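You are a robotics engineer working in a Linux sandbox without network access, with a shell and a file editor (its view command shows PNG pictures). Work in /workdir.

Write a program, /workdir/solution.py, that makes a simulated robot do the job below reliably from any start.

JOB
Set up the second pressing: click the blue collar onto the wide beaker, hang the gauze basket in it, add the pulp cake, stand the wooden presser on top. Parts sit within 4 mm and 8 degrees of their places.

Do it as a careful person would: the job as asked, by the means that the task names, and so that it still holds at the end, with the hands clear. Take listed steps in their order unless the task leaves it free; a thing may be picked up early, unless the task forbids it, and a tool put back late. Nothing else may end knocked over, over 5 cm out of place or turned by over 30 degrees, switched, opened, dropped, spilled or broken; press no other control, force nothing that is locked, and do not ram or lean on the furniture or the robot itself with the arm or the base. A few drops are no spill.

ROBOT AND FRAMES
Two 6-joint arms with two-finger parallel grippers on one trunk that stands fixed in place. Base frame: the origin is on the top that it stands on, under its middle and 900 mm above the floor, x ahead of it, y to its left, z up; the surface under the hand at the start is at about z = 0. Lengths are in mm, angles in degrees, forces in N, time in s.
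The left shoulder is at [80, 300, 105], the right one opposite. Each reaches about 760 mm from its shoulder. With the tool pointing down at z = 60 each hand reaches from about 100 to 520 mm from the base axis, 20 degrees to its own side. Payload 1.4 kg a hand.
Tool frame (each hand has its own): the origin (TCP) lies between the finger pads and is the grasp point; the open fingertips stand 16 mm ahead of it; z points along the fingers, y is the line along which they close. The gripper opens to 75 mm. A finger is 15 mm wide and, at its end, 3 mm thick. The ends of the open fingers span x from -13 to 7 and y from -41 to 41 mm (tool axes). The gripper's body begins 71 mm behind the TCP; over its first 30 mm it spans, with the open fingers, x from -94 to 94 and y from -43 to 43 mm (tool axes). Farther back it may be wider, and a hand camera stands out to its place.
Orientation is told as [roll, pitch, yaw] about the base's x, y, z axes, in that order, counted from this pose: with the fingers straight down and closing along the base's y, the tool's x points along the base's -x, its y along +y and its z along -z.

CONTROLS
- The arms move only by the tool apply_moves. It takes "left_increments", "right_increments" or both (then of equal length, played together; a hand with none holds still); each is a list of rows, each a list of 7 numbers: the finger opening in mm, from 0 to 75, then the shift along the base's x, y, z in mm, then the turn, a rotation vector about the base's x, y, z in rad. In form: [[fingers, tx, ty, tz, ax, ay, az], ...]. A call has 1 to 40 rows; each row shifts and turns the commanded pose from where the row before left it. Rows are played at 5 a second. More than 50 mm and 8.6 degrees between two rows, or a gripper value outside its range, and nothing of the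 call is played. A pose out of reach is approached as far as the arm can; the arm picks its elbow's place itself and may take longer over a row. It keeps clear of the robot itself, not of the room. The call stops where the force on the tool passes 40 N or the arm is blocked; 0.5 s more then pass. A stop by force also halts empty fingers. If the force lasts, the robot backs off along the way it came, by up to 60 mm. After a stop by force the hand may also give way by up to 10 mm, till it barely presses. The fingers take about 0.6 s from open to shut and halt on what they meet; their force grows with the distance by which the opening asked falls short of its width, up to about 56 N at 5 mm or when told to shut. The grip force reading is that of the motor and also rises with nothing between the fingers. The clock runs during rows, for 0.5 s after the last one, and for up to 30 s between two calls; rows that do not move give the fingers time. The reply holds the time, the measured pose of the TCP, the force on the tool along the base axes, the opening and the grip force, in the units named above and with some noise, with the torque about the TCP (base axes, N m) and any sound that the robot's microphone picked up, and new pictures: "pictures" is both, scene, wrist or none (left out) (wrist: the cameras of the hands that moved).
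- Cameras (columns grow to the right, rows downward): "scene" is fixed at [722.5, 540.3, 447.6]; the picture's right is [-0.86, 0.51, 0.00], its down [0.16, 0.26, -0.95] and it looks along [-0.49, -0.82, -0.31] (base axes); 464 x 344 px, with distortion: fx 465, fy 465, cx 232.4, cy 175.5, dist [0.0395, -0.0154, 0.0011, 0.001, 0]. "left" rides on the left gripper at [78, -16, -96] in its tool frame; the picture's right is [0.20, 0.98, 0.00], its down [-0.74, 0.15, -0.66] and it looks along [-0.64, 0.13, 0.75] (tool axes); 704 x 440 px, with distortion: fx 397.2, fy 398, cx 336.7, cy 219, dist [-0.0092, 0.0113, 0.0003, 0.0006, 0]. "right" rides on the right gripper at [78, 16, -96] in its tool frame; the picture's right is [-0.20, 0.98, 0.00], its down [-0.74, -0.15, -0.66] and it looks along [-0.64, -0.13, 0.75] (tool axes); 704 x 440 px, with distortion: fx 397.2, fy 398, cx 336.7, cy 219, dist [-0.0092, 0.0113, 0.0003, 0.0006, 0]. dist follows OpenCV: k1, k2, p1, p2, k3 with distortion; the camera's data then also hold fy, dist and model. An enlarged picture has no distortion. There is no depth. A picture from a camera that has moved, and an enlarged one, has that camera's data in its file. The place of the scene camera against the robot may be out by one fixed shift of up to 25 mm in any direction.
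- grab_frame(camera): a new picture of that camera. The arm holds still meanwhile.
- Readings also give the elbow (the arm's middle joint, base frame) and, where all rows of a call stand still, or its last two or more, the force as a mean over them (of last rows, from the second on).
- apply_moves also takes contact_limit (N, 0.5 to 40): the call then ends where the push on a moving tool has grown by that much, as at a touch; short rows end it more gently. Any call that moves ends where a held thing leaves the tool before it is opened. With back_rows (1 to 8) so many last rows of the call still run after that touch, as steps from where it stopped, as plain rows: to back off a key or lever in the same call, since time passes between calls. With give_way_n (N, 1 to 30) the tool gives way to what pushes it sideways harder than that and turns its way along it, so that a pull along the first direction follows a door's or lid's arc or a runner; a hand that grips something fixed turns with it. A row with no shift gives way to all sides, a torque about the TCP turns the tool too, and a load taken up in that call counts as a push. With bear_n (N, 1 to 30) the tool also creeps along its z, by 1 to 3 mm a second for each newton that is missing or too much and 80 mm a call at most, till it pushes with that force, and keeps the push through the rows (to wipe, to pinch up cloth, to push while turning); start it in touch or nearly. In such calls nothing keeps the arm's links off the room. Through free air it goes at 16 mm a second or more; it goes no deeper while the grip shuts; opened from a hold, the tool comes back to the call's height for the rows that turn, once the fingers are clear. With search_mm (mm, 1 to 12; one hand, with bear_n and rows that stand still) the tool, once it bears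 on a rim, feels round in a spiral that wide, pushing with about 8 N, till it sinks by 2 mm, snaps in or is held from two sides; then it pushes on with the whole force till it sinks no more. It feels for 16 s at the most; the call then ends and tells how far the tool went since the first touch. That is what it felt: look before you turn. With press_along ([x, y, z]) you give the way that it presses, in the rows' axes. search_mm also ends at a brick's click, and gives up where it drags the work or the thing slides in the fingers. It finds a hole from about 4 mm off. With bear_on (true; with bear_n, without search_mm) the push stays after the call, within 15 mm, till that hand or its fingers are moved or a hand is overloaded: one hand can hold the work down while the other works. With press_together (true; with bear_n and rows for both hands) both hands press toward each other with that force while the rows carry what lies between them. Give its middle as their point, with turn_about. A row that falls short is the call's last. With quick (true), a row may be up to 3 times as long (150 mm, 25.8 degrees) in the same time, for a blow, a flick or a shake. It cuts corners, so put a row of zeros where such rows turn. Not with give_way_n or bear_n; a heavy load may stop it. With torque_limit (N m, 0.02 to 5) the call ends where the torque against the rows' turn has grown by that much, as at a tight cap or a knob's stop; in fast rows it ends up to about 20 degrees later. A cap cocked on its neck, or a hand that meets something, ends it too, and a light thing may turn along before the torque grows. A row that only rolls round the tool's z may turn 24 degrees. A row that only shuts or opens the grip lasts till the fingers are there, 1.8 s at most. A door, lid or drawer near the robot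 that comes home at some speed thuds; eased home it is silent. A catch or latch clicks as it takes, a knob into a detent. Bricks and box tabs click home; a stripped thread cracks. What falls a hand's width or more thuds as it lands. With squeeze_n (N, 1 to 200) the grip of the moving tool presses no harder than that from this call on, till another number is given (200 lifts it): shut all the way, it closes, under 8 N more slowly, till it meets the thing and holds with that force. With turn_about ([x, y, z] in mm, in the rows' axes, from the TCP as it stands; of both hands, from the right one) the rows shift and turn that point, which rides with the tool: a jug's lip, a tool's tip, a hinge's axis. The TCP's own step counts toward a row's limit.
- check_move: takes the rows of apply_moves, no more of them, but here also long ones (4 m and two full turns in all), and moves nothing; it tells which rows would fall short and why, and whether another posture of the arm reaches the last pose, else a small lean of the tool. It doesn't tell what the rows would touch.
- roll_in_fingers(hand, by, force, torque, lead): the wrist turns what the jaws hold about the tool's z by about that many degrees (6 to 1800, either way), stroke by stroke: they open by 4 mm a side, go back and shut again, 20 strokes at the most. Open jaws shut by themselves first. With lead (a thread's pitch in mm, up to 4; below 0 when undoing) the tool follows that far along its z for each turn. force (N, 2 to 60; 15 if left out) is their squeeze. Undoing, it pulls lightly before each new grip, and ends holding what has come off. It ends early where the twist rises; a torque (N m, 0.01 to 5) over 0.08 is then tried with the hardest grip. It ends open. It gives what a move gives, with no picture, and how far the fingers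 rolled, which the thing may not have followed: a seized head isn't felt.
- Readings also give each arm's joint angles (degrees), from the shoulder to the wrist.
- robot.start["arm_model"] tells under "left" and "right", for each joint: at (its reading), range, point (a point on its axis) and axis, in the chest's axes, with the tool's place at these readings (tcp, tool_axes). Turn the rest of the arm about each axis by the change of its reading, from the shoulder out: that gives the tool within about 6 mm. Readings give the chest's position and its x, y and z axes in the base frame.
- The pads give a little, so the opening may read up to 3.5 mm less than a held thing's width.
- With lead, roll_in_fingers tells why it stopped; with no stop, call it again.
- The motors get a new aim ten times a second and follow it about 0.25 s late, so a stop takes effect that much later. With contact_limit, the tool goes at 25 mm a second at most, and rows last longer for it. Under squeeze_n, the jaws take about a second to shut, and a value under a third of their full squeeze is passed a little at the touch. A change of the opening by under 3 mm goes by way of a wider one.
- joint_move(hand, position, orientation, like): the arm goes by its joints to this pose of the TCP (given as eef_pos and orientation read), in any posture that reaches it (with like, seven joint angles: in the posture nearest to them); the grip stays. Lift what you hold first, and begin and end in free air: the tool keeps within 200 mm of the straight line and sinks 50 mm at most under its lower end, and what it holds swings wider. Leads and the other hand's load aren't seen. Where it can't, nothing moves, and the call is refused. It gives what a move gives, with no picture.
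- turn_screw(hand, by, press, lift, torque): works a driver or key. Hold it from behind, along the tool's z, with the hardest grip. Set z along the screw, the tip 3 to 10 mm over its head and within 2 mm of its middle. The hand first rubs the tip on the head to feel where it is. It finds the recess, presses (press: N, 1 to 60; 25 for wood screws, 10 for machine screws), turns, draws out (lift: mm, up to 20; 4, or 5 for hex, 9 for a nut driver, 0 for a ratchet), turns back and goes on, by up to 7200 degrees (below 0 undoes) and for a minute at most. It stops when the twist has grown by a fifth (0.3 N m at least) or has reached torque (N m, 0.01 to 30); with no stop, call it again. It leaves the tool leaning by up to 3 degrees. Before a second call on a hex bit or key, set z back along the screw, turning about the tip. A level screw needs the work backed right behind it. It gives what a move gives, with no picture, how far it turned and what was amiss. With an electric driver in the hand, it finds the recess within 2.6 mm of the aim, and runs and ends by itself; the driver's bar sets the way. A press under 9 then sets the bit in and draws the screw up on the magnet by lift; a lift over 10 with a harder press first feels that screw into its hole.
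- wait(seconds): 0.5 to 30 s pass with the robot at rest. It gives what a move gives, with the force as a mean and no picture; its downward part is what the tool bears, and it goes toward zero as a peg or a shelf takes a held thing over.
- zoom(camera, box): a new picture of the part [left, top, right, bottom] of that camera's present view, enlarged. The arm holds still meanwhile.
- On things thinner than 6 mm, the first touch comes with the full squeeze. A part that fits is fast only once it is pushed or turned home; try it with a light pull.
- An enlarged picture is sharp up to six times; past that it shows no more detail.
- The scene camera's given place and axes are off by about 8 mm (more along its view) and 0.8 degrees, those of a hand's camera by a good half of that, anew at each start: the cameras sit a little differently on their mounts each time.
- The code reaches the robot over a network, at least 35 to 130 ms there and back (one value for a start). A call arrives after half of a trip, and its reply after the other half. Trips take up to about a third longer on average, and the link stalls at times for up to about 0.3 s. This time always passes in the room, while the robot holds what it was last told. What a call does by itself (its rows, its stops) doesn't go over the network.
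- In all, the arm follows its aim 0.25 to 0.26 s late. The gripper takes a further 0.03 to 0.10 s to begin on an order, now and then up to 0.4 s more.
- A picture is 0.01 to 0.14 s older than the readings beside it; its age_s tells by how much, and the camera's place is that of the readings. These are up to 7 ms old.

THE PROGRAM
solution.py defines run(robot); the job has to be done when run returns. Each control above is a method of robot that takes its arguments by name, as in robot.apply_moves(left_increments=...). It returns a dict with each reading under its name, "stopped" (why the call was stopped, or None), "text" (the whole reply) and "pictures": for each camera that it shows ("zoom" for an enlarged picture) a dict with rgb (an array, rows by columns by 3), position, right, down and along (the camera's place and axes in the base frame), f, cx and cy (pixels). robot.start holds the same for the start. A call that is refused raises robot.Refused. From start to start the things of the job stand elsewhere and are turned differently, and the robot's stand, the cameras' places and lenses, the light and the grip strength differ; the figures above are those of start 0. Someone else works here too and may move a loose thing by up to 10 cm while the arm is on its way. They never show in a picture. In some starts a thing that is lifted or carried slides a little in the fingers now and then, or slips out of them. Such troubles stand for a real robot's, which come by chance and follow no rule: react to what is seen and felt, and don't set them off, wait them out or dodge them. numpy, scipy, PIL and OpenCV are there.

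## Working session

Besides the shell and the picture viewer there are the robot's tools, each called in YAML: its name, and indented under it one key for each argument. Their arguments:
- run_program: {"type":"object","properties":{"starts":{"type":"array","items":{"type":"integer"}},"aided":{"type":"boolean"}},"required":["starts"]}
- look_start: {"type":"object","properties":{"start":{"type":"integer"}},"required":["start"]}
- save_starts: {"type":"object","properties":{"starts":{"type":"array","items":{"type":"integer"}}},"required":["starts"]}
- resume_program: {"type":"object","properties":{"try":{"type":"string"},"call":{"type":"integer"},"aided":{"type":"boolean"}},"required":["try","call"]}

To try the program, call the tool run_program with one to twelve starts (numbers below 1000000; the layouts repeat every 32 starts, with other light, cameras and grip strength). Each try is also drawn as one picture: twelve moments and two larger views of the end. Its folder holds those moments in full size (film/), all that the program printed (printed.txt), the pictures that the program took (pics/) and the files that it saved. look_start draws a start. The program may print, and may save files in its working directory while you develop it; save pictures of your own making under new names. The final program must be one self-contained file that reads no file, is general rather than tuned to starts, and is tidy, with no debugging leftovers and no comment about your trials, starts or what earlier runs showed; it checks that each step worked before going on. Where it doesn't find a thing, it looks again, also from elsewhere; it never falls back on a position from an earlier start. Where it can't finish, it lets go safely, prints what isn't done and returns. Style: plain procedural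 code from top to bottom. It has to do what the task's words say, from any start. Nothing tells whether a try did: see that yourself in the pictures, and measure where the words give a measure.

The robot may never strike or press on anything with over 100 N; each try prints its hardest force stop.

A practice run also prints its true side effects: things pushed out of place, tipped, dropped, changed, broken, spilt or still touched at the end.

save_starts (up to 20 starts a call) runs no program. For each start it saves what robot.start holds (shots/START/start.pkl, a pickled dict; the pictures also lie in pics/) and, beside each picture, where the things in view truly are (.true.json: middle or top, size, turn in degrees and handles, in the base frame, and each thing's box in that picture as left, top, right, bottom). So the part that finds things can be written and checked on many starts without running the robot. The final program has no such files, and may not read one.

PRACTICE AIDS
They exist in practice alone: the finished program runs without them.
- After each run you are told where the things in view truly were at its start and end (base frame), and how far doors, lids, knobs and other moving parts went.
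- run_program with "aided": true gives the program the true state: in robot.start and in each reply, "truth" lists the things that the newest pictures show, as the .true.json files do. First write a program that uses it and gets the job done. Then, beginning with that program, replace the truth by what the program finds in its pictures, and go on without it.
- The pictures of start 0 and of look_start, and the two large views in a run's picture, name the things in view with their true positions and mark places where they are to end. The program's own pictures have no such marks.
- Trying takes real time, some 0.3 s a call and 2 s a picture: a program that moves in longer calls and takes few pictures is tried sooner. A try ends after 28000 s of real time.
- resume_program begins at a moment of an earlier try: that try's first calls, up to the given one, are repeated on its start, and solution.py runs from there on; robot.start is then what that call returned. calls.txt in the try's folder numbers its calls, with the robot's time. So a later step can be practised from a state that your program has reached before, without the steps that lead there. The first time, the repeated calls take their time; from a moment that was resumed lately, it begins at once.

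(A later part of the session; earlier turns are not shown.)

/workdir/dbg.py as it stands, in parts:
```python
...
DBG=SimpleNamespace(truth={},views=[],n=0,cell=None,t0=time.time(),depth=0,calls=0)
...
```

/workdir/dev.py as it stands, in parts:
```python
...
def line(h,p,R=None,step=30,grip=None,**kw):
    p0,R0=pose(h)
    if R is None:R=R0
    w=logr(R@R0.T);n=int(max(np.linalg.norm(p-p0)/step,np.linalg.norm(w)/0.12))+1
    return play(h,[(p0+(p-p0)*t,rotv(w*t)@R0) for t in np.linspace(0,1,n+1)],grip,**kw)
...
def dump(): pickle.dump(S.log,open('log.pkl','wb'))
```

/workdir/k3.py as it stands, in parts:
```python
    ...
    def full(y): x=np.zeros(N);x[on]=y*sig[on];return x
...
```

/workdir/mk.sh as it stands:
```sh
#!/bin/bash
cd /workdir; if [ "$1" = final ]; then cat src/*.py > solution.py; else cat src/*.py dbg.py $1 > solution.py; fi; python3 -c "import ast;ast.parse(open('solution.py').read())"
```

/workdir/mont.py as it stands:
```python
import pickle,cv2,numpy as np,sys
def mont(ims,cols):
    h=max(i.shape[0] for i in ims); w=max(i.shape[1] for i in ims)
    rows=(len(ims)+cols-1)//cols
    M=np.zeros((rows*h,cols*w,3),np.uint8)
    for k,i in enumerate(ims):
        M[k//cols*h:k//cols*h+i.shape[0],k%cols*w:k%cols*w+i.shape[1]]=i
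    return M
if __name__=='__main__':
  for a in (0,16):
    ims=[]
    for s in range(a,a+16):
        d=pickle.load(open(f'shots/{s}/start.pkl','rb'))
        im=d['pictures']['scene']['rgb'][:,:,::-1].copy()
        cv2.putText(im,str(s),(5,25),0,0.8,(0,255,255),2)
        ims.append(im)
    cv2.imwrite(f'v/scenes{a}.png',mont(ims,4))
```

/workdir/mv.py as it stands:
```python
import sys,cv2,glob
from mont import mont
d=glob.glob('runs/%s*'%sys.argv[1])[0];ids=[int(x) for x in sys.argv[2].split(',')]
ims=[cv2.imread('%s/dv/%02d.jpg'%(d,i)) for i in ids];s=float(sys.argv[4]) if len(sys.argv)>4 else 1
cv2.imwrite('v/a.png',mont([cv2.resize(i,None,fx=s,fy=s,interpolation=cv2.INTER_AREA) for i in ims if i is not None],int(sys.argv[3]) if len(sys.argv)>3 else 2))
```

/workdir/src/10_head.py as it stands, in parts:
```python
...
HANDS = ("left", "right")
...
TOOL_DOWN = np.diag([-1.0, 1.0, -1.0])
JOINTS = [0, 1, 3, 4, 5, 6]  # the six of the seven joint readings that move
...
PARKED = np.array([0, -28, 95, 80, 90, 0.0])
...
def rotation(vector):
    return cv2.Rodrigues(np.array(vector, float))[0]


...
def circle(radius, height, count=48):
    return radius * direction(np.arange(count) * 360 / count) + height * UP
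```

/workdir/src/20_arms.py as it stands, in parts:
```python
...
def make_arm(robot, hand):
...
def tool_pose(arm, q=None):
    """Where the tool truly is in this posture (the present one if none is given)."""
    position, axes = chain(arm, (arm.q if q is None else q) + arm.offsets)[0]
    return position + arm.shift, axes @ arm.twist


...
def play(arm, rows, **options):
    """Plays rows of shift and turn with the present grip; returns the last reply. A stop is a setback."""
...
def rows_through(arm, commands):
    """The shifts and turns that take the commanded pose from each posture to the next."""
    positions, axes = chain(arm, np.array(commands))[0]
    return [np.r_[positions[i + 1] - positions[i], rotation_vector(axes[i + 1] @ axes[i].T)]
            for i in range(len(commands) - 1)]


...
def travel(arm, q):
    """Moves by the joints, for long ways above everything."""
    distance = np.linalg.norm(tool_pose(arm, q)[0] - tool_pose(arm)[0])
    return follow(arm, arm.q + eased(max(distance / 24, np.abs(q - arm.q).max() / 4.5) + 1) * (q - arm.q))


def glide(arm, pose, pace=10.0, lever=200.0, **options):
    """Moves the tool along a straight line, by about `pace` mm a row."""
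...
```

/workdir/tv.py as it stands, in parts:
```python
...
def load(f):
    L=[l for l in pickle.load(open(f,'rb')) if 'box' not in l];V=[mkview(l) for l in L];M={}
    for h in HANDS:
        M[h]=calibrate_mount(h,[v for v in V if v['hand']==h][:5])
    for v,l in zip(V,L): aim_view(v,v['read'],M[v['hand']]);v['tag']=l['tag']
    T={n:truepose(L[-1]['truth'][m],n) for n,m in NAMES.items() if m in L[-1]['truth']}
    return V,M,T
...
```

```bash
cd /workdir && cat > lg.sh <<'EOF'
#!/bin/bash
# lg.sh RUNGLOB from to : compact log
f=$(ls -d runs/$1*)/printed.txt
awk -v a="$2" -v b="$3" 'BEGIN{on=(a=="")} a!=""&&$0~a{on=1} b!=""&&on&&$0~b{exit} on' $f | awk '/^ *fit /{k=$2; if(k==last){buf=$0; next} if(buf!="")print buf; buf=$0; last=k; next} {if(buf!="")print buf; buf=""; last=""; print}' | sed 's/  */ /g; s/\[ /[/g' | cut -c1-200
EOF
chmod +x lg.sh; ./lg.sh 022_start47
```

```text
> survey t 0
errors [1.2 0.4 -0.8 1.4 3.5 -1.2 -0.2 -0.6 0. 0.2 1. -1.6] [-0.3 0.7 -0.7 1.9 -2.7 0. 0. -0.4 -0. 0.8 -1. -1.2]
collar [335.4 182.7 0. ] 180 2 err [0.9 -0.3 0. ]
basket [89.6 -128.2 0. ] -38 2 err [-0.8 -2.6 0. ]
presser [341.4 43.3 0. ] 0 4 err [-3.6 -1.7 0. ]
beaker [226.5 13.2 0. ] 0 4 err [-1.5 -1.8 0. ]
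cake [371. -74.3 0. ] 0 2 err [-1. -0.3 -2. ]
tumbler [344.1 -188.8 0. ] 0 2 err [0.1 -1.8 0. ]
> plan_transfer collar t 120
plan left cost 1.0 side 1.0 pitch 15.0 pick_yaw 0.0 put_yaw -30.0
> pick t 145
 > sight collar t 145
 view 10 call 26 tcp [235.6 215.2 180.7] open 45.9 F [0.2, 1.3, 2.0] 0.1 collar [334.5 183. 0. ] t0
 fit collar seen 0.97 sup 0.95 [334.6 181.6 -0.6] tilt [0.7 0.7] moved [0.7 -0.5 -0.6] err [0.1 -1.4 -0.6]
 view 11 call 29 tcp [333.3 234.6 46.8] open 45.9 F [-0.2, 0.2, 2.4] 0.1 collar [334.5 183. 0. ] t0
 fit collar seen 0.72 sup 0.81 [336.8 182.9 -2.7] tilt [0.2 0.2] moved [1.4 0. -2.7] err [2.3 -0.1 -2.7]
 H 33 t 90.4 z 17 inhand [31.4 -50.4 0.5] tilt 0 open 21.9
 view 12 call 33 tcp [333.5 234.3 16.5] open 21.9 F [-2.7, -0.4, 3.9] 34.0 collar [335.5 184. 0. ] t0
 fit collar seen 0.58 sup 0.86 [336.3 183.8 -1.3] tilt [0.3 -0. ] moved [0.3 0.7 0.6] err [0.8 -0.2 -1.3]
 H 34 t 92.0 z 31 inhand [32.8 -50.6 0.6] tilt 0 open 21.9
 H 35 t 94.8 z 140 inhand [32.9 -50.4 1.1] tilt 1 open 21.9
> put t 178
 H 36 t 97.5 z 146 inhand [32.7 -50.4 4.6] tilt 1 open 21.9
 H 37 t 98.9 z 117 inhand [31.7 -50. 4.8] tilt 1 open 21.9
 H 38 t 99.7 z 117 inhand [32.1 -49.8 4.7] tilt 1 open 21.9
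 view 13 call 38 tcp [249.7 58.3 116.8] open 21.9 F [0.7, 0.1, 0.8] 34.3 collar [227.4 14.2 96. ] t1
 fit collar seen 0.58 sup 0.89 [227.3 12.8 98.8] tilt [0.2 0.3] moved [0. -0.2 -0.3] err [-0.1 -1.5 2.8]
 fit beaker seen 0.37 sup 0.7 [227.8 11.8 1.9] tilt [-0.1 0.6] moved [0.7 -1.9 1.9] err [-0.2 -3.2 1.9]
 H 39 t 101.3 z 107 inhand [32.7 -49.4 4.8] tilt 1 open 21.9
 H 40 t 102.2 z 104 inhand [32.4 -49.8 4.2] tilt 1 open 21.9
 H 41 t 103.0 z 104 inhand [32.5 -49.7 4.2] tilt 1 open 21.9
 view 14 call 41 tcp [250.9 56. 103.9] open 21.9 F [-0.2, 0.5, 0.9] 34.7 collar [228.4 12.2 81. ] t1
 fit collar seen 0.58 sup 0.82 [228.7 10.7 85.9] tilt [-0.5 -0.1] moved [-0.1 0.2 0.3] err [0.2 -1.6 4.9]
 fit beaker seen 0.24 sup 0.3 [230.2 1.5 0.1] tilt [0.1 0. ] moved [3.1 -12.2 0.1] err [2.2 -13.5 0.1]
 H 42 t 105.1 z 89 inhand [31.8 -50.5 3.5] tilt 0 open 21.8
 TEXT heard: snap
 H 43 t 105.9 z 90 inhand [32.4 -50.3 3.9] tilt 0 open 21.8
 view 15 call 43 tcp [250.4 58.5 89.6] open 21.8 F [-0.6, -0.8, 6.0] 33.3 collar [228. 15.2 70. ] t0
 fit collar seen 0.57 sup 0.87 [227.6 13.1 72.3] tilt [0.6 0.9] moved [-0.2 -0.1 0.4] err [-0.4 -2.1 2.3]
 H 44 t 107.2 z 87 inhand [33. -49.3 1.2] tilt 0 open 36.0
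 view 16 call 45 tcp [251.2 56.9 87.1] open 36.0 F [0.1, -0.3, 1.8] 0.0 collar [227.7 14.7 70. ] t0
 > sight collar t 210
 view 17 call 49 tcp [212.1 120.3 167.2] open 0.1 F [1.5, -3.0, 1.6] 45.9 collar [227.7 14.7 70. ] t0
 fit collar seen 1.0 sup 0.83 [228.6 14.4 72.3] tilt [0.5 0.5] moved [2.8 -3.5 -3.8] err [0.9 -0.3 2.3]
> plan_transfer basket t 218
plan right cost 8.8 side -1.0 pitch 22.0 pick_yaw 165.0 put_yaw 45.0
> pick t 219
 > sight basket t 219
 view 18 call 52 tcp [170.7 -94.4 147.7] open 26.1 F [0.8, -0.4, 1.8] 0.1 basket [90.4 -125.7 0. ] t0
 fit basket seen 1.0 sup 0.95 [88.2 -126.7 0.8] tilt [0.9 -0.1] moved [-7. 1.4 -5.1] err [-2.2 -1. 0.8]
 view 19 call 55 tcp [102.1 -91.3 88.9] open 26.1 F [0.8, 0.1, 2.1] 0.1 basket [90.4 -125.7 0. ] t0
 fit basket seen 0.8 sup 0.83 [89. -126.4 0.4] tilt [0.4 -0.2] moved [-0.7 0.7 0.4] err [-1.5 -0.7 0.4]
 H 59 t 136.3 z 64 inhand [38.1 50.5 20.1] tilt 1 open 3.5
 view 20 call 59 tcp [102.8 -90.2 64. ] open 3.5 F [-0.1, -0.5, 2.5] 25.1 basket [89.8 -123.2 -1. ] t1
 fit basket seen 0.83 sup 0.89 [88.5 -125.3 0.6] tilt [0.8 1.2] moved [-0.8 1.4 0.3] err [-1.3 -2.1 1.6]
 H 60 t 137.9 z 82 inhand [37.9 50.5 20.7] tilt 1 open 3.5
 H 61 t 140.5 z 190 inhand [34.8 52.4 23.2] tilt 4 open 3.3
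> put t 249
 H 62 t 146.1 z 187 inhand [36.1 56.6 22.1] tilt 2 open 3.3
 H 63 t 147.2 z 168 inhand [34.7 57.6 23.7] tilt 3 open 2.8
 H 64 t 148.0 z 168 inhand [35.6 57.4 23.4] tilt 3 open 2.8
 view 21 call 64 tcp [249.5 -14.5 168. ] open 2.8 F [1.9, 3.6, 0.8] 21.6 basket [226.4 16.6 98. ] t3
 fit basket seen 0.85 sup 0.79 [228.9 16.3 102.7] tilt [-1.5 -2.1] moved [2. 2.3 -1. ] err [2.4 -0.3 4.7]
 fit collar seen 0.13 sup 0.81 [229.6 13.4 69.3] tilt [0.1 -0.2] moved [1. -1.1 -0.7] err [1.9 -1.4 -0.7]
 H 65 t 149.6 z 154 inhand [35.3 57. 23.3] tilt 0 open 2.8
 H 66 t 150.5 z 156 inhand [37. 57.7 23.7] tilt 1 open 2.8
 H 67 t 151.5 z 155 inhand [36.1 57.5 23.5] tilt 1 open 2.8
 H 68 t 152.4 z 155 inhand [35.7 57.6 24.2] tilt 0 open 2.8
 H 69 t 153.4 z 156 inhand [35.8 57.5 23.8] tilt 1 open 2.8
 H 70 t 154.2 z 156 inhand [35.8 57.5 23.8] tilt 1 open 2.8
 view 22 call 70 tcp [252.4 -14.2 156. ] open 2.8 F [-1.9, -3.7, -4.2] 21.1 basket [228.4 15.6 89. ] t1
 fit basket seen 0.85 sup 0.78 [230.3 14.3 90.1] tilt [-0.3 -0.2] moved [-0. 0. -0.] err [1.9 -1.3 1.1]
 fit collar seen 0.13 sup 0.85 [230.1 13.5 69.3] tilt [0.2 -0.1] moved [1.5 -1. -0.7] err [2.4 -1.3 -0.7]
 H 71 t 158.4 z 109 inhand [35.3 56.2 22.9] tilt 0 open 2.8
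 H 72 t 159.2 z 109 inhand [35.5 56.7 22.8] tilt 0 open 2.8
 view 23 call 72 tcp [251.3 -15.5 109.4] open 2.8 F [-0.2, 2.1, 6.6] 21.0 basket [227.4 13.6 45. ] t0
 fit basket seen 0.85 sup 0.71 [228.5 13.2 43.6] tilt [-0. -0.5] moved [0.1 0.3 -0.1] err [1.1 -0.4 -1.4]
 H 73 t 161.4 z 110 inhand [35.8 55.8 23.2] tilt 0 open 17.1
 view 24 call 74 tcp [250.7 -14.6 109.9] open 17.1 F [0.1, -0.4, -0.1] 0.1 basket [227.4 13.6 45. ] t0
 > sight basket t 288
 view 25 call 78 tcp [241.9 -52.8 164. ] open 0.2 F [0.8, 2.0, 1.3] 45.9 basket [227.4 13.6 45. ] t0
 fit basket seen 0.9 sup 0.81 [229.3 13.4 43.9] tilt [0.3 -0.6] moved [-0.6 -0.9 1.9] err [1.8 -0.1 -1.1]
> plan_transfer cake t 295
plan right cost 8.4 side 1.0 pitch 15.0 pick_yaw 15.0 put_yaw 60.0
> pick t 296
 > sight cake t 296
 view 26 call 81 tcp [336.5 -49. 151. ] open 74.9 F [-2.6, -2.7, -1.8] 0.0 cake [372. -74. 2.] t0
 fit cake seen 1.0 sup 0.71 [374.2 -76.2 -0.9] tilt [0.1 0.4] moved [2.1 -0.6 -0.9] err [2.2 -2.2 -2.9]
 view 27 call 84 tcp [371.2 -76.1 55.7] open 74.9 F [0.8, 0.1, 2.5] 0.0 cake [372. -74. 2.] t0
 fit cake seen 1.0 sup 0.91 [374.4 -73.7 -0.3] tilt [0.1 0.1] moved [0.2 2.5 -0.3] err [2.4 0.3 -2.3]
 H 89 t 188.3 z 26 inhand [2.4 0.4 10.3] tilt 0 open 50.9
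 view 28 call 89 tcp [372.7 -75.5 25.6] open 50.9 F [-3.1, -1.4, -0.6] 13.5 cake [373. -75. 2.] t0
 fit cake seen 0.82 sup 0.87 [376.3 -75. -0.2] tilt [0.3 0.8] moved [1.9 -1.2 0.1] err [3.3 0. -2.2]
 H 90 t 189.8 z 37 inhand [2.6 0.1 10.3] tilt 1 open 50.9
 H 91 t 192.6 z 152 inhand [2.6 1.1 11.2] tilt 1 open 50.4
> put t 323
 H 92 t 195.2 z 147 inhand [0.5 1.3 14.5] tilt 1 open 50.4
 H 93 t 196.1 z 146 inhand [0.6 1.5 14.3] tilt 1 open 50.4
 H 94 t 196.9 z 146 inhand [0.6 1.5 14.3] tilt 1 open 50.4
 view 29 call 94 tcp [227.9 10.2 145.9] open 50.4 F [0.9, 5.1, 1.8] 11.7 cake [228. 14. 118.] t1
 fit cake seen 0.82 sup 0.82 [228.8 11.9 120.1] tilt [0. -0.5] moved [-1. -1.6 -0.1] err [0.8 -2.1 2.1]
 fit basket seen 0.66 sup 0.79 [227.8 12.9 44.4] tilt [0.2 -0.4] moved [-1.4 -0.5 2.4] err [0.4 -0.7 -0.6]
 H 95 t 198.5 z 134 inhand [1.2 0.6 14.7] tilt 0 open 50.4
 H 96 t 199.2 z 134 inhand [1.2 0.6 14.7] tilt 0 open 50.4
 view 30 call 96 tcp [227.3 11.2 134.5] open 50.4 F [0.9, -0.7, 1.3] 11.6 cake [228. 14. 107.] t0
 fit cake seen 0.8 sup 0.84 [228.1 12.3 109. ] tilt [0.5 -0.5] moved [-0.2 -0.5 0.4] err [0.1 -1.7 2. ]
 fit basket seen 0.69 sup 0.74 [228.5 13.2 44.5] tilt [-0.6 -0.6] moved [-0.8 -0.3 2.5] err [1. -0.4 -0.5]
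 H 97 t 203.3 z 94 inhand [1.7 0.4 16.2] tilt 3 open 50.4
 H 98 t 204.0 z 94 inhand [1.7 0.3 16.2] tilt 3 open 50.4
 view 31 call 98 tcp [226. 10.5 94.1] open 50.4 F [1.1, 0.6, 9.5] 11.8 cake [227. 13. 63.] t3
 fit cake seen 0.84 sup 0.82 [229.3 12.5 66. ] tilt [2.6 1.6] moved [2.3 1.1 -2.7] err [2.3 -0.5 3. ]
 H 99 t 210.1 z 94 inhand [6.5 0. 31.7] tilt 0 open 50.8
 view 32 call 100 tcp [225.8 11. 94.3] open 50.8 F [2.2, 0.0, 8.6] 0.0 cake [227. 13. 49.] t0
 > sight cake t 365
 view 33 call 104 tcp [241.5 28.1 180.7] open 0.0 F [-4.3, -3.9, -3.2] 30.4 cake [230. 15. 49.] t0
 fit cake seen 1.0 sup 0.74 [229.7 16.8 44.7] tilt [-0.3 -0.1] moved [0.4 1.6 -0.3] err [-0.3 1.8 -4.3]
> plan_transfer presser t 375
plan left cost 8.6 side 1.0 pitch 8.0 pick_yaw -45.0 put_yaw -60.0
> pick t 376
 > sight presser t 376
 view 34 call 107 tcp [285.3 54.7 144.9] open 50.4 F [-3.6, 3.7, -2.0] 0.1 presser [345. 45. 0.] t0
 fit presser seen 0.9 sup 0.89 [342.7 42.8 2.6] tilt [-0.1 1. ] moved [5.8 -3. -6. ] err [-2.3 -2.2 2.6]
 view 35 call 110 tcp [344.9 40.6 107.9] open 50.4 F [4.2, -1.7, 1.9] 0.1 presser [345. 45. 0.] t0
 fit presser seen 0.82 sup 0.92 [343.9 42.2 1.9] tilt [-0.1 0.8] moved [1.4 -0.6 1.9] err [-1.1 -2.8 1.9]
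 H 118 t 240.5 z 51 inhand [4.5 3.5 11.1] tilt 0 open 28.2
 view 36 call 118 tcp [344.6 40.5 50.6] open 28.2 F [-1.0, 2.1, 2.6] 36.1 presser [345. 45. 0.] t0
 fit presser seen 0.65 sup 0.79 [343.5 41.1 0.4] tilt [-1.6 1.9] moved [-0.3 -1.1 -1.1] err [-1.5 -3.9 0.4]
 H 119 t 242.1 z 65 inhand [4.6 2.4 11.3] tilt 0 open 28.2
 H 120 t 244.9 z 176 inhand [5.9 -1. 17. ] tilt 4 open 28.9
> put t 404
 H 121 t 246.9 z 172 inhand [4.2 -1.1 18.5] tilt 3 open 28.9
 H 122 t 247.8 z 172 inhand [4.6 -1.2 19.4] tilt 3 open 28.9
 H 123 t 248.6 z 172 inhand [5.6 -1.2 19.3] tilt 3 open 28.9
 view 37 call 123 tcp [230.7 10.5 171.8] open 28.9 F [3.5, -2.8, 2.8] 32.9 presser [228. 13. 111.] t3
 fit presser seen 0.68 sup 0.73 [226.5 10.3 115.4] tilt [2.6 1.8] moved [-2.5 -2.6 -6.3] err [-1.5 -2.7 4.4]
 fit basket seen 0.44 sup 0.74 [227. 13.3 43.9] tilt [0.6 0.7] moved [-2.2 -0.2 1.9] err [-1.1 -3.5 -1.1]
 H 124 t 250.0 z 163 inhand [5. -1.4 19.3] tilt 2 open 28.9
 H 125 t 250.8 z 163 inhand [5.1 -1.3 19.3] tilt 2 open 28.9
 view 38 call 125 tcp [228.6 11.3 162.8] open 28.9 F [3.4, -3.9, 2.1] 32.6 presser [227. 14. 103.] t2
 fit presser seen 0.68 sup 0.76 [227.5 13.2 105.6] tilt [-0. -1.1] moved [0.5 0.2 -0.6] err [0.5 -0.8 2.6]
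 fit basket seen 0.56 sup 0.68 [227. 13.5 43.8] tilt [-0.2 0.6] moved [-2.3 0.1 1.8] err [-1.1 -3.2 -1.2]
 H 126 t 254.1 z 134 inhand [5.1 0.3 19.7] tilt 1 open 28.9
 H 127 t 254.8 z 134 inhand [4.6 -0.4 19.4] tilt 1 open 28.9
 view 39 call 127 tcp [227.6 14.7 133.8] open 28.9 F [1.7, -4.2, 4.3] 33.4 presser [227. 17. 75.] t1
 fit presser seen 0.69 sup 0.32 [230. 11.6 74.3] tilt [-1.2 0.9] moved [3.6 -3.8 -2.3] err [3. -5.4 -0.7]
 H 128 t 256.3 z 131 inhand [6.7 0.3 16.4] tilt 0 open 42.8
 view 40 call 129 tcp [228.4 13.5 131.1] open 42.8 F [1.8, -3.6, 2.4] 0.1 presser [227. 18. 75.] t0
 > sight presser t 429
 view 41 call 133 tcp [159.7 10.3 152.7] open 0.0 F [2.1, -2.9, 1.9] 45.9 presser [226. 17. 75.] t0
 view 42 call 135 tcp [154.9 -34.4 152.2] open 0.0 F [-3.3, 3.8, -2.0] 45.8 presser [226. 17. 75.] t0
 view 43 call 137 tcp [265.8 67.8 191.8] open 0.0 F [1.7, -2.9, 2.1] 45.9 presser [226. 17. 75.] t0
 < sight False
done 452
 
```

```bash
cd /workdir && for s in 44 54 35; do echo == $s; ./lg.sh 022_start$s | grep -E "^plan|^ H|STOP|TEXT|^ ?<|^[a-z]" | grep -v "^errors" | awk '/^ H/{k=$10" "$11" "$12; split($0,a,"inhand"); printf "%s z%s%s |",$2,$6,a[2]; n=1; next} {if(n)print ""; n=0; print}' | sed 's/tilt /t/g; s/open /o/g' | cut -c1-900; done
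```

```text
== 44
collar [200.5 121.7 0. ] 168 2 err [0.4 -1.2 0. ]
basket [195.1 -213. 0. ] -92 2 err [4.5 -2.5 0. ]
presser [343.4 -56.2 0. ] 0 4 err [-1.6 -1.2 0. ]
beaker [175.7 -61.8 0. ] 0 4 err [0.7 -0.8 0. ]
cake [370.5 -185.8 0. ] 0 2 err [3.5 -2.8 -2. ]
tumbler [346.4 -289.3 0. ] 0 3 err [2.4 -2.3 0. ]
plan left cost 4.0 side 1.0 pitch 8.0 pick_yaw -90.0 put_yaw -45.0
33 z19 [4.4 -85.6 10.2] t0 o21.6 |34 z34 [4.3 -85.6 10.7] t0 o21.6 |35 z144 [3.5 -86. 10.7] t0 o21.4 |36 z146 [5.9 -85.7 10.7] t1 o21.4 |37 z118 [5.3 -85. 11. ] t0 o21.4 |38 z118 [5.1 -85.5 11.1] t0 o21.4 |39 z103 [5.3 -85.1 11.7] t0 o21.4 |40 z108 [6. -85.2 11.1] t0 o21.4 |41 z104 [4.9 -85.2 11.4] t0 o21.4 |42 z107 [5.1 -85.6 10.9] t1 o21.4 |43 z107 [5.3 -85.5 11.4] t1 o21.4 |44 z91 [5.3 -85.1 10.9] t1 o21.4 |
 TEXT heard: snap
45 z91 [5.1 -84.9 11. ] t1 o21.4 |46 z91 [5.7 -82.4 11.7] t0 o35.5 |
plan right cost 11.5 side -1.0 pitch 0.0 pick_yaw 60.0 put_yaw 60.0
61 z64 [31.2 22.2 34.3] t0 o4.1 |62 z80 [30.6 23. 34.6] t1 o4.1 |63 z191 [30.3 24. 33.9] t4 o4.1 |64 z188 [30.2 23.6 34.2] t1 o4.1 |65 z169 [30.5 22.9 35.4] t1 o4.1 |66 z169 [31. 21.7 35.2] t1 o4.1 |67 z158 [30.9 23. 34.8] t0 o4.1 |68 z157 [31.2 22.2 35.2] t0 o4.1 |69 z157 [31.2 22.2 35.2] t0 o4.1 |70 z110 [31.3 21.8 34.2] t0 o4.1 |71 z110 [31.3 21.8 34.2] t0 o4.1 |72 z108 [31.6 21.7 32.4] t0 o17.9 |
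plan right cost 10.3 side 1.0 pitch 8.0 pick_yaw -15.0 put_yaw 60.0
87 z25 [2.6 -2.4 9.6] t0 o50.3 |88 z38 [3.3 -2.2 10.1] t1 o50.3 |89 z152 [3.4 -1.9 10. ] t0 o50.3 |90 z150 [4.4 0.4 13.2] t0 o50.3 |91 z147 [4.3 1.1 13.1] t1 o50.3 |92 z147 [4.3 0.5 13.1] t1 o50.3 |93 z134 [4.8 0.2 13.3] t0 o50.3 |94 z134 [4.8 0.2 13.3] t0 o50.3 |95 z98 [5.3 -0.3 13.5] t1 o50.3 |96 z98 [4.7 -0.6 13.1] t1 o50.3 |97 z98 [4.7 -0.6 13.1] t1 o51.0 |
plan right cost 2.5 side 1.0 pitch 8.0 pick_yaw 45.0 put_yaw 60.0
116 z54 [7.3 -1.6 13.9] t0 o28.6 |117 z66 [7.8 -1.7 15.4] t1 o28.6 |118 z179 [7. -1.1 14.3] t0 o28.6 |119 z176 [7.9 0.5 17.5] t2 o28.6 |120 z173 [7.7 0.1 16.7] t1 o28.6 |121 z174 [7.2 0.7 17.1] t1 o28.6 |122 z160 [7.6 0.6 17.6] t1 o28.6 |123 z163 [8.5 0.6 16.6] t1 o28.6 |124 z163 [8. 0.6 16.7] t1 o28.6 |125 z132 [7.5 0. 17.4] t1 o28.6 |126 z132 [7.5 0. 17.4] t1 o28.6 |127 z129 [9.3 -0.3 13.8] t0 o42.8 |
done 456
== 54
collar [233.7 318.3 0. ] 0 2 err [-0.9 2.6 0. ]
basket [178.7 -104.7 0. ] -174 1 err [1.3 2.4 0. ]
presser [342.2 146.4 0. ] 0 4 err [-2.8 1.4 0. ]
beaker [178.6 56.1 0. ] 0 5 err [-1.4 2.1 0. ]
cake [321.5 34.3 0. ] 0 2 err [-2.5 2.3 -2. ]
tumbler [343.4 -84.3 0. ] 0 3 err [-0.6 2.7 0. ]
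plan left cost 21.3 side 1.0 pitch 0.0 pick_yaw -30.0 put_yaw -75.0
33 z18 [-30. -33.3 10.3] t0 o22.5 |34 z34 [-30.3 -34.3 11. ] t0 o22.5 |35 z143 [-30.1 -34.3 11. ] t0 o22.5 |36 z147 [-31.4 -33.3 12.7] t2 o22.5 |37 z119 [-31. -31.8 13.4] t1 o22.5 |38 z119 [-30.6 -31.9 13.9] t1 o22.5 |39 z106 [-30.9 -31.8 13.3] t1 o22.5 |40 z103 [-31.6 -32.5 13.2] t1 o22.5 |41 z105 [-30.3 -32.7 13.2] t1 o22.5 |42 z105 [-31.1 -32.7 13.4] t0 o22.5 |43 z105 [-30.7 -32.4 14.2] t1 o22.5 |44 z105 [-30.7 -32.7 14.2] t1 o22.5 |45 z100 [-31. -32.3 13.4] t0 o22.5 |46 z100 [-31. -32.3 13.4] t0 o22.5 |47 z88 [-32.5 -35.8 4.5] t6 o37.0 |
plan right cost 3.2 side -1.0 pitch 15.0 pick_yaw 75.0 put_yaw 90.0
66 z65 [18.4 70.3 30.5] t1 o3.4 |67 z81 [18.1 71.1 30. ] t1 o3.4 |68 z188 [16.9 71.7 31.5] t1 o3.4 |69 z192 [16.7 72.8 32.5] t1 o3.4 |70 z167 [17. 71.7 31.8] t1 o3.4 |71 z167 [17.4 72.6 32.6] t1 o3.4 |72 z156 [16.7 72.7 32.4] t1 o3.4 |73 z156 [17.2 72.3 32.6] t1 o3.4 |74 z156 [17.1 72.6 32.5] t1 o3.4 |75 z112 [17.7 71.6 31.4] t0 o3.4 |76 z111 [17.1 71.4 31.1] t0 o3.4 |77 z109 [14.9 70.9 28.6] t0 o17.2 |
plan left cost 15.3 side 1.0 pitch 15.0 pick_yaw -150.0 put_yaw -30.0
96 z48 [-7. -11.3 35.5] t0 o0.1 |97 z83 [-15.6 -29.6 72.1] t0 o0.1 |98 z199 [-4.7 -88. 176.1] t0 o0.1 |99 z196 [-79.7 2.7 216.3] t0 o0.1 |100 z194 [-81.7 0.8 214.6] t0 o0.1 |101 z194 [-80.5 1.7 214.7] t0 o0.1 |102 z179 [-82.3 0.6 199.2] t0 o0.1 |103 z180 [-84. 1.1 199.8] t0 o0.1 |104 z180 [-84. 1.1 199.9] t0 o0.1 |105 z181 [-82.9 1.8 200.4] t0 o0.1 |106 z180 [-83. 0.2 200. ] t0 o0.1 |107 z180 [-82.6 1.3 200.2] t0 o0.1 |108 z135 [-96.5 4.8 156.9] t0 o0.1 |109 z135 [-96.5 4.8 156.9] t0 o0.1 |110 z135 [-96.7 6. 156.8] t0 o5.9 |
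 < sight False
plan left cost 1.1 side 1.0 pitch 8.0 pick_yaw -30.0 put_yaw -60.0
 < sight False
not seen
== 35
collar [267.1 252.7 0. ] 166 3 err [-1.3 1.1 0. ]
basket [190.6 -83.7 0. ] -94 2 err [-0.2 -0.2 0. ]
presser [342.3 95.5 0. ] 0 3 err [-2.7 0.5 0. ]
beaker [228. 65.2 0. ] 0 5 err [-0. 0.2 0. ]
cake [358.8 -10.9 0. ] 0 2 err [-2.2 0.1 -2. ]
tumbler [345. -137.5 0. ] 0 3 err [1. -0.5 0. ]
plan left cost 2.3 side 1.0 pitch 8.0 pick_yaw -45.0 put_yaw -45.0
33 z19 [28.3 -67.2 7.2] t0 o21.4 |34 z35 [28.7 -68.8 7.2] t0 o21.4 |35 z142 [28.4 -68.2 7.9] t0 o21.4 |36 z145 [28.3 -68.6 10.2] t1 o21.4 |37 z120 [29.2 -68.2 9.2] t1 o21.4 |38 z119 [28. -67.2 9.2] t1 o21.4 |39 z104 [28.5 -67.5 11.3] t3 o21.5 |40 z107 [29. -67.6 10.9] t3 o21.5 |41 z106 [28.7 -67.2 11.3] t3 o21.5 |42 z105 [28.2 -67.2 11.6] t3 o21.5 |43 z93 [29.4 -67.1 9.8] t0 o21.3 |44 z93 [29.3 -67.1 9.4] t0 o21.3 |45 z91 [28.9 -67.1 7.8] t0 o35.3 |
plan right cost 2.9 side -1.0 pitch 15.0 pick_yaw 60.0 put_yaw 45.0
60 z64 [36.4 21.8 25.8] t1 o3.8 |61 z80 [37.3 22.7 25.6] t1 o3.9 |62 z189 [37.4 22.9 26.1] t0 o3.9 |63 z192 [37.8 23.2 27. ] t2 o3.9 |64 z166 [37.9 22.8 27.7] t2 o3.9 |65 z165 [37.2 22.1 27.4] t2 o3.9 |66 z156 [37.5 23.3 27.4] t1 o3.9 |67 z156 [36.7 22.3 27.7] t1 o3.9 |68 z112 [37.5 21.5 27. ] t1 o3.9 |
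 TEXT heard: snap
69 z112 [37.9 20.9 27.3] t1 o3.9 |70 z112 [38.6 21.4 27.1] t0 o17.7 |
plan right cost 10.6 side 1.0 pitch 22.0 pick_yaw 30.0 put_yaw 30.0
89 z24 [2.8 -1.1 8.2] t0 o51.3 |90 z33 [3.5 -1. 7.7] t1 o51.3 |91 z150 [4. 0.3 8.3] t1 o51.4 |92 z141 [6.3 0.7 11.7] t1 o51.4 |93 z142 [5.5 0.3 11.5] t0 o51.4 |94 z141 [5.3 1.8 11.1] t0 o51.4 |95 z131 [5.2 0.9 11.3] t0 o51.4 |96 z131 [5.2 0.9 11.3] t0 o51.4 |97 z96 [5.3 -0.6 11.5] t2 o51.1 |98 z96 [5. -0.9 11.6] t2 o51.1 |99 z96 [5.3 0.5 11. ] t2 o51.6 |
 < sight False
plan left cost 6.5 side 1.0 pitch 8.0 pick_yaw -45.0 put_yaw -45.0
119 z51 [3.8 -0.4 11.3] t0 o27.9 |120 z63 [3.5 -1.6 11.1] t1 o27.9 |121 z180 [3.4 -2. 10.4] t2 o27.9 |122 z170 [3. -2.8 13.1] t3 o27.9 |123 z169 [3.1 -2.3 13.2] t3 o27.9 |124 z169 [3.5 -3. 13.1] t3 o27.9 |125 z157 [3.4 -1.6 12.3] t2 o27.9 |126 z157 [3.6 -1.4 12.5] t2 o27.9 |127 z157 [3.3 -2.4 13.3] t2 o27.9 |128 z157 [3.9 -2. 12. ] t2 o27.9 |129 z157 [3.6 -2.1 12.7] t2 o27.9 |130 z157 [3.6 -2.1 12.7] t2 o27.9 |131 z119 [4.4 -1.8 12.2] t0 o27.9 |132 z118 [4. -1.9 12.8] t0 o27.9 |133 z118 [6.3 -2.5 29.7] t0 o42.2 |
 < sight False
done 478
```

```bash
cd /workdir && ./lg.sh 022_start54 "> put" "> pick" | grep -v "^ H" | head -24; echo ...;  ./lg.sh 022_start54 "plan_transfer cake" "> put" | grep -v "^ H"; echo ...; ./lg.sh 022_start35 "> put" "> pick" | grep -v "^ H" | head -24; python3 mv.py 022_start54 13,14,15,17,27,28 2 .8
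```

```text
> put t 173
 view 13 call 38 tcp [227.6 73.1 118.5] open 22.5 F [-0.2, -0.8, 0.3] 34.9 collar [179.4 55. 97. ] t1
 fit collar seen 0.54 sup 0.77 [179.6 57.2 98.7] tilt [0.3 -0.1] moved [-0.2 0.1 -0.2] err [0.2 2.1 1.7]
 fit beaker seen 0.29 sup 0.97 [179.7 54.1 -0.4] tilt [0.2 0.1] moved [0.7 -2.4 -0.4] err [-0.3 0.1 -0.4]
 view 14 call 44 tcp [225.6 69.3 105. ] open 22.5 F [1.0, -2.2, 0.1] 35.1 collar [176.7 51.5 82. ] t1
 fit collar seen 0.54 sup 0.84 [177.5 53.7 84.6] tilt [0.2 0.1] moved [-0.1 -0.1 -0.2] err [0.7 2.2 2.6]
 fit beaker seen 0.24 sup 1.0 [180.7 55.4 -0.1] tilt [0.1 0. ] moved [1.8 -1.1 -0.1] err [0.7 1.4 -0.1]
 view 15 call 46 tcp [225. 70.6 99.8] open 22.5 F [-0.2, -3.2, 12.8] 35.0 collar [176.4 52. 79. ] t0
 fit collar seen 0.54 sup 0.8 [176.8 54.9 79.9] tilt [0.8 -0.3] moved [-0.2 0.3 0.3] err [0.4 2.9 0.9]
 view 16 call 48 tcp [227.7 72. 88.2] open 37.0 F [0.1, -0.8, 0.1] 0.1 collar [176.7 51.5 67. ] t6
 > sight collar t 208
 view 17 call 52 tcp [250.7 96.4 185.8] open 0.0 F [1.4, -2.2, 2.3] 43.8 collar [176.7 51.5 67. ] t6
 fit collar seen 1.0 sup 0.86 [178.3 54.3 77. ] tilt [-4.8 -3.2] moved [-0.8 -2.4 -0.4] err [1.5 2.9 10. ]
> plan_transfer basket t 219
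plan right cost 3.2 side -1.0 pitch 15.0 pick_yaw 75.0 put_yaw 90.0
...
> plan_transfer cake t 294
plan left cost 15.3 side 1.0 pitch 15.0 pick_yaw -150.0 put_yaw -30.0
> pick t 295
 > sight cake t 295
 view 26 call 85 tcp [368.4 41. 170.7] open 74.9 F [-2.0, 3.0, -2.2] 0.0 cake [324. 32. 2.] t0
 fit cake seen 0.74 sup 0.8 [320.4 31.2 -1.3] tilt [0.1 0. ] moved [-1.6 -1. -1.3] err [-3.6 -0.8 -3.3]
 view 27 call 88 tcp [342.3 34.7 75.8] open 74.9 F [1.0, 1.0, 1.5] 0.1 cake [324. 32. 2.] t0
 fit cake seen 1.0 sup 0.63 [320.9 29.5 -0.5] tilt [-0.1 -0.1] moved [0.2 -2. -0.5] err [-3.1 -2.5 -2.5]
 view 28 call 96 tcp [342.9 33.2 47.8] open 0.1 F [-0.9, 2.2, 0.6] 19.8 cake [324. 32. 2.] t0
 fit cake seen 0.82 sup 0.69 [320. 28.7 -1.3] tilt [-0.1 0.4] moved [-1.2 -1.4 -1. ] err [-4. -3.3 -3.3]
...
> put t 181
 view 13 call 38 tcp [261. 101.2 119.4] open 21.4 F [1.2, -2.7, 0.6] 37.4 collar [226.4 63.6 97. ] t1
 fit collar seen 0.54 sup 0.86 [227. 63.8 99.4] tilt [0.4 0.1] moved [0.1 -0.4 -0.4] err [0.6 0.2 2.4]
 fit beaker seen 0.32 sup 0.87 [228.2 64.1 0.4] tilt [0. -0.2] moved [-0.1 -0.9 0.4] err [0.2 -0.9 0.4]
 view 14 call 42 tcp [262. 101.8 105.2] open 21.5 F [-0.5, 0.1, 0.3] 37.0 collar [227.2 64. 76. ] t3
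 fit collar seen 0.54 sup 0.83 [228.4 64.2 84.7] tilt [-1.7 2. ] moved [0.5 -0.4 -0.2] err [1.1 0.2 8.7]
 fit beaker seen 0.24 sup 0.79 [228.8 64. 0.1] tilt [0. -0.1] moved [0.6 -1. 0.1] err [0.8 -1. 0.1]
 view 15 call 44 tcp [263.1 101.6 92.7] open 21.3 F [1.4, 1.1, 3.7] 36.0 collar [227.2 65. 71. ] t0
 fit collar seen 0.54 sup 0.8 [228.8 64.6 72.3] tilt [1. 0.5] moved [-0.3 0. 0.6] err [1.6 -0.4 1.3]
 view 16 call 46 tcp [263. 101.7 90.8] open 35.3 F [-0.1, 0.9, 1.4] 0.1 collar [227.2 65. 71. ] t0
 > sight collar t 211
 view 17 call 50 tcp [254. 141.3 182.3] open 0.0 F [2.5, -1.7, 2.3] 35.1 collar [227.2 65. 71. ] t0
 fit collar seen 1.0 sup 0.85 [230. 65.3 72.4] tilt [0.4 0.5] moved [1. -3.8 -4.5] err [2.7 0.2 1.4]
> plan_transfer basket t 220
plan right cost 2.9 side -1.0 pitch 15.0 pick_yaw 60.0 put_yaw 45.0
```

View /workdir/v/a.png

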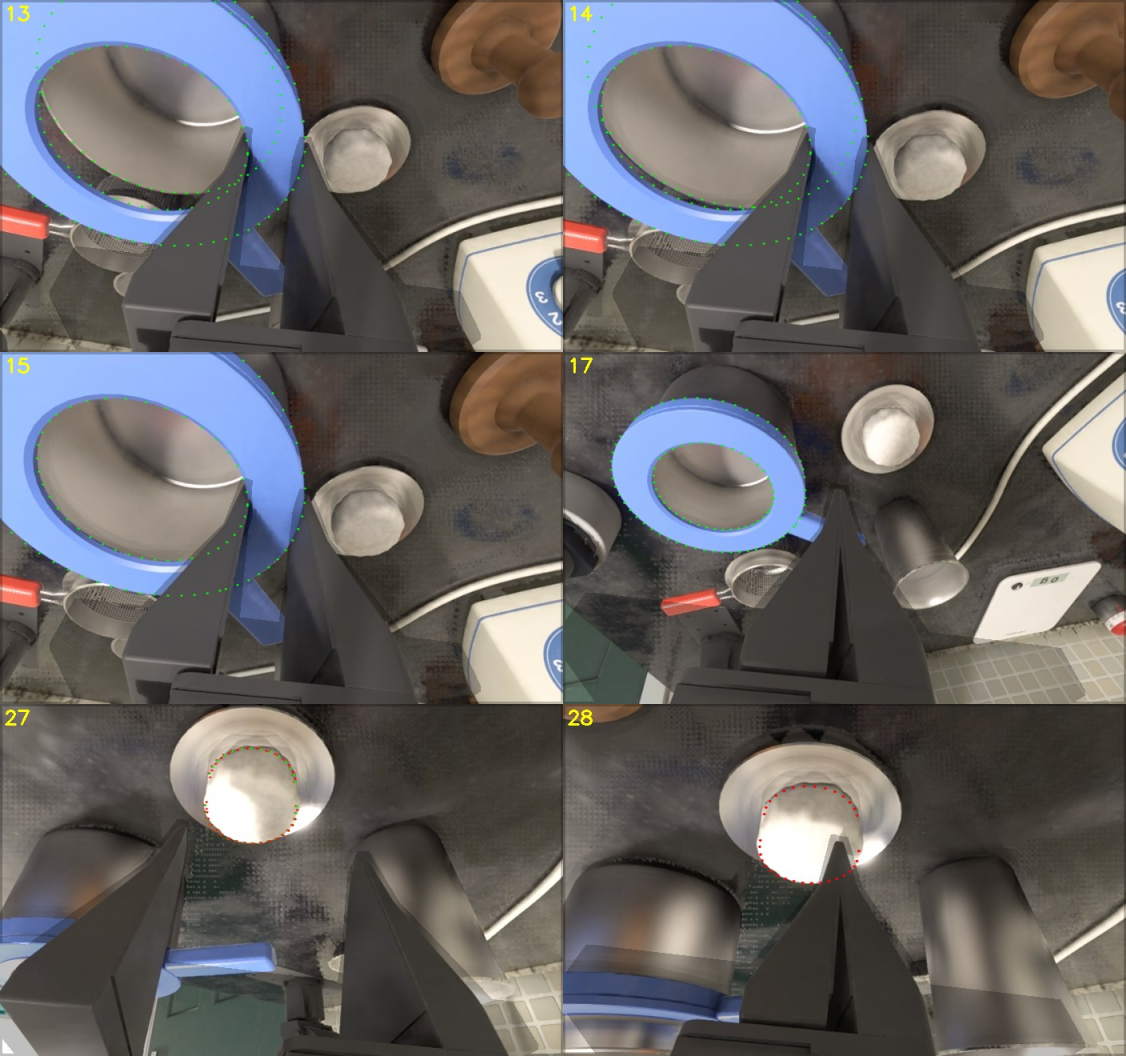

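```bash
cd /workdir && cat > ex12.py <<'EOF'
def _run(robot):
    rng=np.random.default_rng(1);log=[]
    for hand in HANDS:
        arm=make_arm(robot,hand)
        glide(arm,(tool_pose(arm)[0]+[-30,0,90],rotation([0,-0.26,0])@TOOL_DOWN),20)
        for q0 in([30,-5,95,70,90,20],[45,20,70,75,85,-30]):
            q0=np.array(q0,float);travel(arm,q0);cmd=arm.q+arm.lead;raw=lambda:np.array(DBG.last[hand+'_joint angles'])[JOINTS]
            L=[(cmd.copy(),raw())];sg=np.ones(6)
            for k in range(60):
                sg=np.where(rng.random(6)<.14,-sg,sg);sg=np.where(np.abs(cmd-q0)>2.2,-np.sign(cmd-q0),sg)
                new=cmd+sg*rng.uniform(.05,.45,6)*(1+2*(k%10==0))
                play(arm,rows_through(arm,[cmd,new])+[np.zeros(6)]);cmd=new;L.append((cmd.copy(),raw()))
            arm.lead=cmd-arm.q;log.append((hand,L))
        travel(arm,PARKED)
    pickle.dump(log,open('log.pkl','wb'))
EOF
./mk.sh ex12.py
```

```text
(no output)
```

run_program:
  starts: [54,47]

```text
start 54: the program ran to its end; ended at 265 s after 248 calls; force stops 0; side effects: none; picture: runs/023_start54/film.png
truly, at the start (base frame, mm): wide steel beaker middle [180.0, 54.0, 40.0], turned -175.0 degrees; gauze basket middle [142.0, -109.0, 30.0], turned -177.0 degrees; pulp cake middle [324.0, 32.0, 15.0], turned -82.0 degrees; wooden presser middle [345.0, 145.0, 39.0], turned -90.0 degrees; blue collar middle [267.0, 318.0, 8.0], turned 4.0 degrees; strainer middle [447.0, 305.0, 76.0], turned -141.0 degrees; kitchen scale tare button middle [545.0, -264.0, 19.0], slid to -0.0 (shut 0.0, open 2.0); garlic bowl middle [220.0, -230.0, 12.0], turned -90.0 degrees; coconut pulp middle [512.0, 356.0, 67.0]; mixer cord middle [497.0, -123.0, 18.0]; steel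 tumbler middle [344.0, -87.0, 53.0], turned -90.0 degrees; steel pot middle [513.0, 361.0, 50.0], turned -90.0 degrees; kitchen scale middle [600.0, -350.0, 9.0], turned 180.0 degrees; chilli paste bowl middle [235.0, 497.0, 18.0], turned -90.0 degrees; square bowl middle [341.0, 517.0, 32.0], turned -78.0 degrees; steel saucer middle [324.0, 32.0, 4.0], turned -82.0 degrees
truly, at the end (base frame, mm): wide steel beaker middle [180.0, 54.0, 40.0], turned -175.0 degrees; gauze basket middle [142.0, -109.0, 30.0], turned -177.0 degrees; wooden presser middle [345.0, 145.0, 39.0], turned -90.0 degrees; blue collar middle [267.0, 318.0, 8.0], turned 4.0 degrees; mixer plug middle [260.0, -473.0, 210.0], turned -180.0 degrees; garlic bowl middle [220.0, -230.0, 12.0], turned -90.0 degrees; strainer middle [447.0, 305.0, 76.0], turned -141.0 degrees; chilli paste bowl middle [235.0, 497.0, 18.0], turned -90.0 degrees; steel tumbler middle [344.0, -87.0, 53.0], turned -90.0 degrees; square bowl middle [341.0, 517.0, 32.0], turned -78.0 degrees; coconut pulp middle [512.0, 356.0, 67.0]; steel pot middle [513.0, 361.0, 50.0], turned -90.0 degrees; square plate middle [296.0, 556.0, 8.0], turned -85.0 degrees; kitchen scale tare button middle [545.0, -264.0, 19.0], slid to -0.0 (shut 0.0, open 2.0); mixer cord middle [497.0, -123.0, 18.0]; top right counter unit drawer middle [153.0, -245.0, -121.0], slid to 0.0 (shut 0.0, open 475.0)
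truly, parts that move: kitchen scale tare button slides from 0 (shut) to 2 (open) mm: -0 at the start, -0 to -0 on the way, -0 at the end; mixer speed dial turns from 0 (shut) to 105 (open) degrees: -0 at the start, -0 to -0 on the way, -0 at the end; mixer reset button slides from 0 (shut) to 3 (open) mm: -0 at the start, -0 to -0 on the way, -0 at the end; top right counter unit drawer slides from 0 (shut) to 475 (open) mm: 0 at the start, 0 to 0 on the way, 0 at the end

start 47: the program ran to its end; ended at 254 s after 248 calls; force stops 0; side effects: none; picture: runs/023_start47/film.png
truly, at the start (base frame, mm): wide steel beaker middle [228.0, 15.0, 40.0], turned -90.0 degrees; gauze basket middle [118.0, -148.0, 30.0], turned -39.0 degrees; pulp cake middle [372.0, -74.0, 15.0], turned -94.0 degrees; wooden presser middle [345.0, 45.0, 39.0], turned -90.0 degrees; blue collar middle [302.0, 183.0, 8.0], turned 180.0 degrees; strainer middle [446.0, 206.0, 76.0], turned -140.0 degrees; coconut pulp middle [512.0, 259.0, 67.0]; steel tumbler middle [344.0, -187.0, 53.0], turned -90.0 degrees; steel pot middle [513.0, 261.0, 50.0], turned -90.0 degrees; mixer cord middle [497.0, -223.0, 18.0]; square bowl middle [341.0, 417.0, 32.0], turned -78.0 degrees; kitchen scale tare button middle [545.0, -364.0, 19.0], slid to -0.0 (shut 0.0, open 2.0); garlic bowl middle [220.0, -330.0, 12.0], turned -90.0 degrees; chilli paste bowl middle [235.0, 397.0, 18.0], turned -90.0 degrees; square plate middle [296.0, 456.0, 8.0], turned -85.0 degrees; steel saucer middle [372.0, -74.0, 4.0], turned -94.0 degrees
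truly, at the end (base frame, mm): wide steel beaker middle [228.0, 15.0, 40.0], turned -90.0 degrees; gauze basket middle [118.0, -148.0, 30.0], turned -39.0 degrees; wooden presser middle [345.0, 45.0, 39.0], turned -90.0 degrees; blue collar middle [302.0, 183.0, 8.0], turned 180.0 degrees; garlic bowl middle [220.0, -330.0, 12.0], turned -90.0 degrees; steel tumbler middle [344.0, -187.0, 53.0], turned -90.0 degrees; chilli paste bowl middle [235.0, 397.0, 18.0], turned -90.0 degrees; square bowl middle [341.0, 417.0, 32.0], turned -78.0 degrees; strainer middle [446.0, 206.0, 76.0], turned -140.0 degrees; square plate middle [296.0, 456.0, 8.0], turned -85.0 degrees; coconut pulp middle [512.0, 259.0, 67.0]; steel pot middle [513.0, 261.0, 50.0], turned -90.0 degrees; mixer cord middle [497.0, -223.0, 18.0]; kitchen scale tare button middle [545.0, -364.0, 19.0], slid to -0.0 (shut 0.0, open 2.0); top right counter unit drawer middle [153.0, -345.0, -121.0], slid to 0.0 (shut 0.0, open 475.0); mixer speed dial middle [524.0, -56.0, 89.0], turned to -0.0 degrees (shut 0.0, open 105.0)
truly, parts that move: kitchen scale tare button slides from 0 (shut) to 2 (open) mm: -0 at the start, -0 to -0 on the way, -0 at the end; mixer speed dial turns from 0 (shut) to 105 (open) degrees: -0 at the start, -0 to -0 on the way, -0 at the end; socket switch turns from -8 (shut) to 8 (open) degrees: 8 at the start, 8 to 8 on the way, 8 at the end; top right counter unit drawer slides from 0 (shut) to 475 (open) mm: 0 at the start, 0 to 0 on the way, 0 at the end
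```

```bash
cd /workdir && cat > pl.py <<'EOF'
import pickle,glob,numpy as np,cv2
from mont import mont
ims=[]
for f in sorted(glob.glob('runs/023*/log.pkl')):
    for hand,L in pickle.load(open(f,'rb'))[::2]:
        C=np.array([l[0] for l in L]);Q=np.array([l[1] for l in L])
        for j in range(6):
            im=np.full((260,260,3),255,np.uint8);m=C[:,j].mean()
            P=np.c_[130+(C[:,j]-m)*42,130-(Q[:,j]-m)*42]
            cv2.line(im,(0,260),(260,0),(200,200,200))
            for k in range(len(P)-1):
                cv2.line(im,tuple(map(int,P[k]*8)),tuple(map(int,P[k+1]*8)),(200,0,0) if C[k+1,j]>C[k,j] else (0,0,220),1,cv2.LINE_AA,3);cv2.circle(im,tuple(map(int,P[k])),2,(0,0,0),-1)
            cv2.putText(im,f'{f[9:16]} {hand[0]} j{j+1}',(5,15),0,.5,(0,0,0));ims.append(im)
cv2.imwrite('v/a.png',mont(ims,6))
EOF
python3 pl.py
```

```text
(no output)
```

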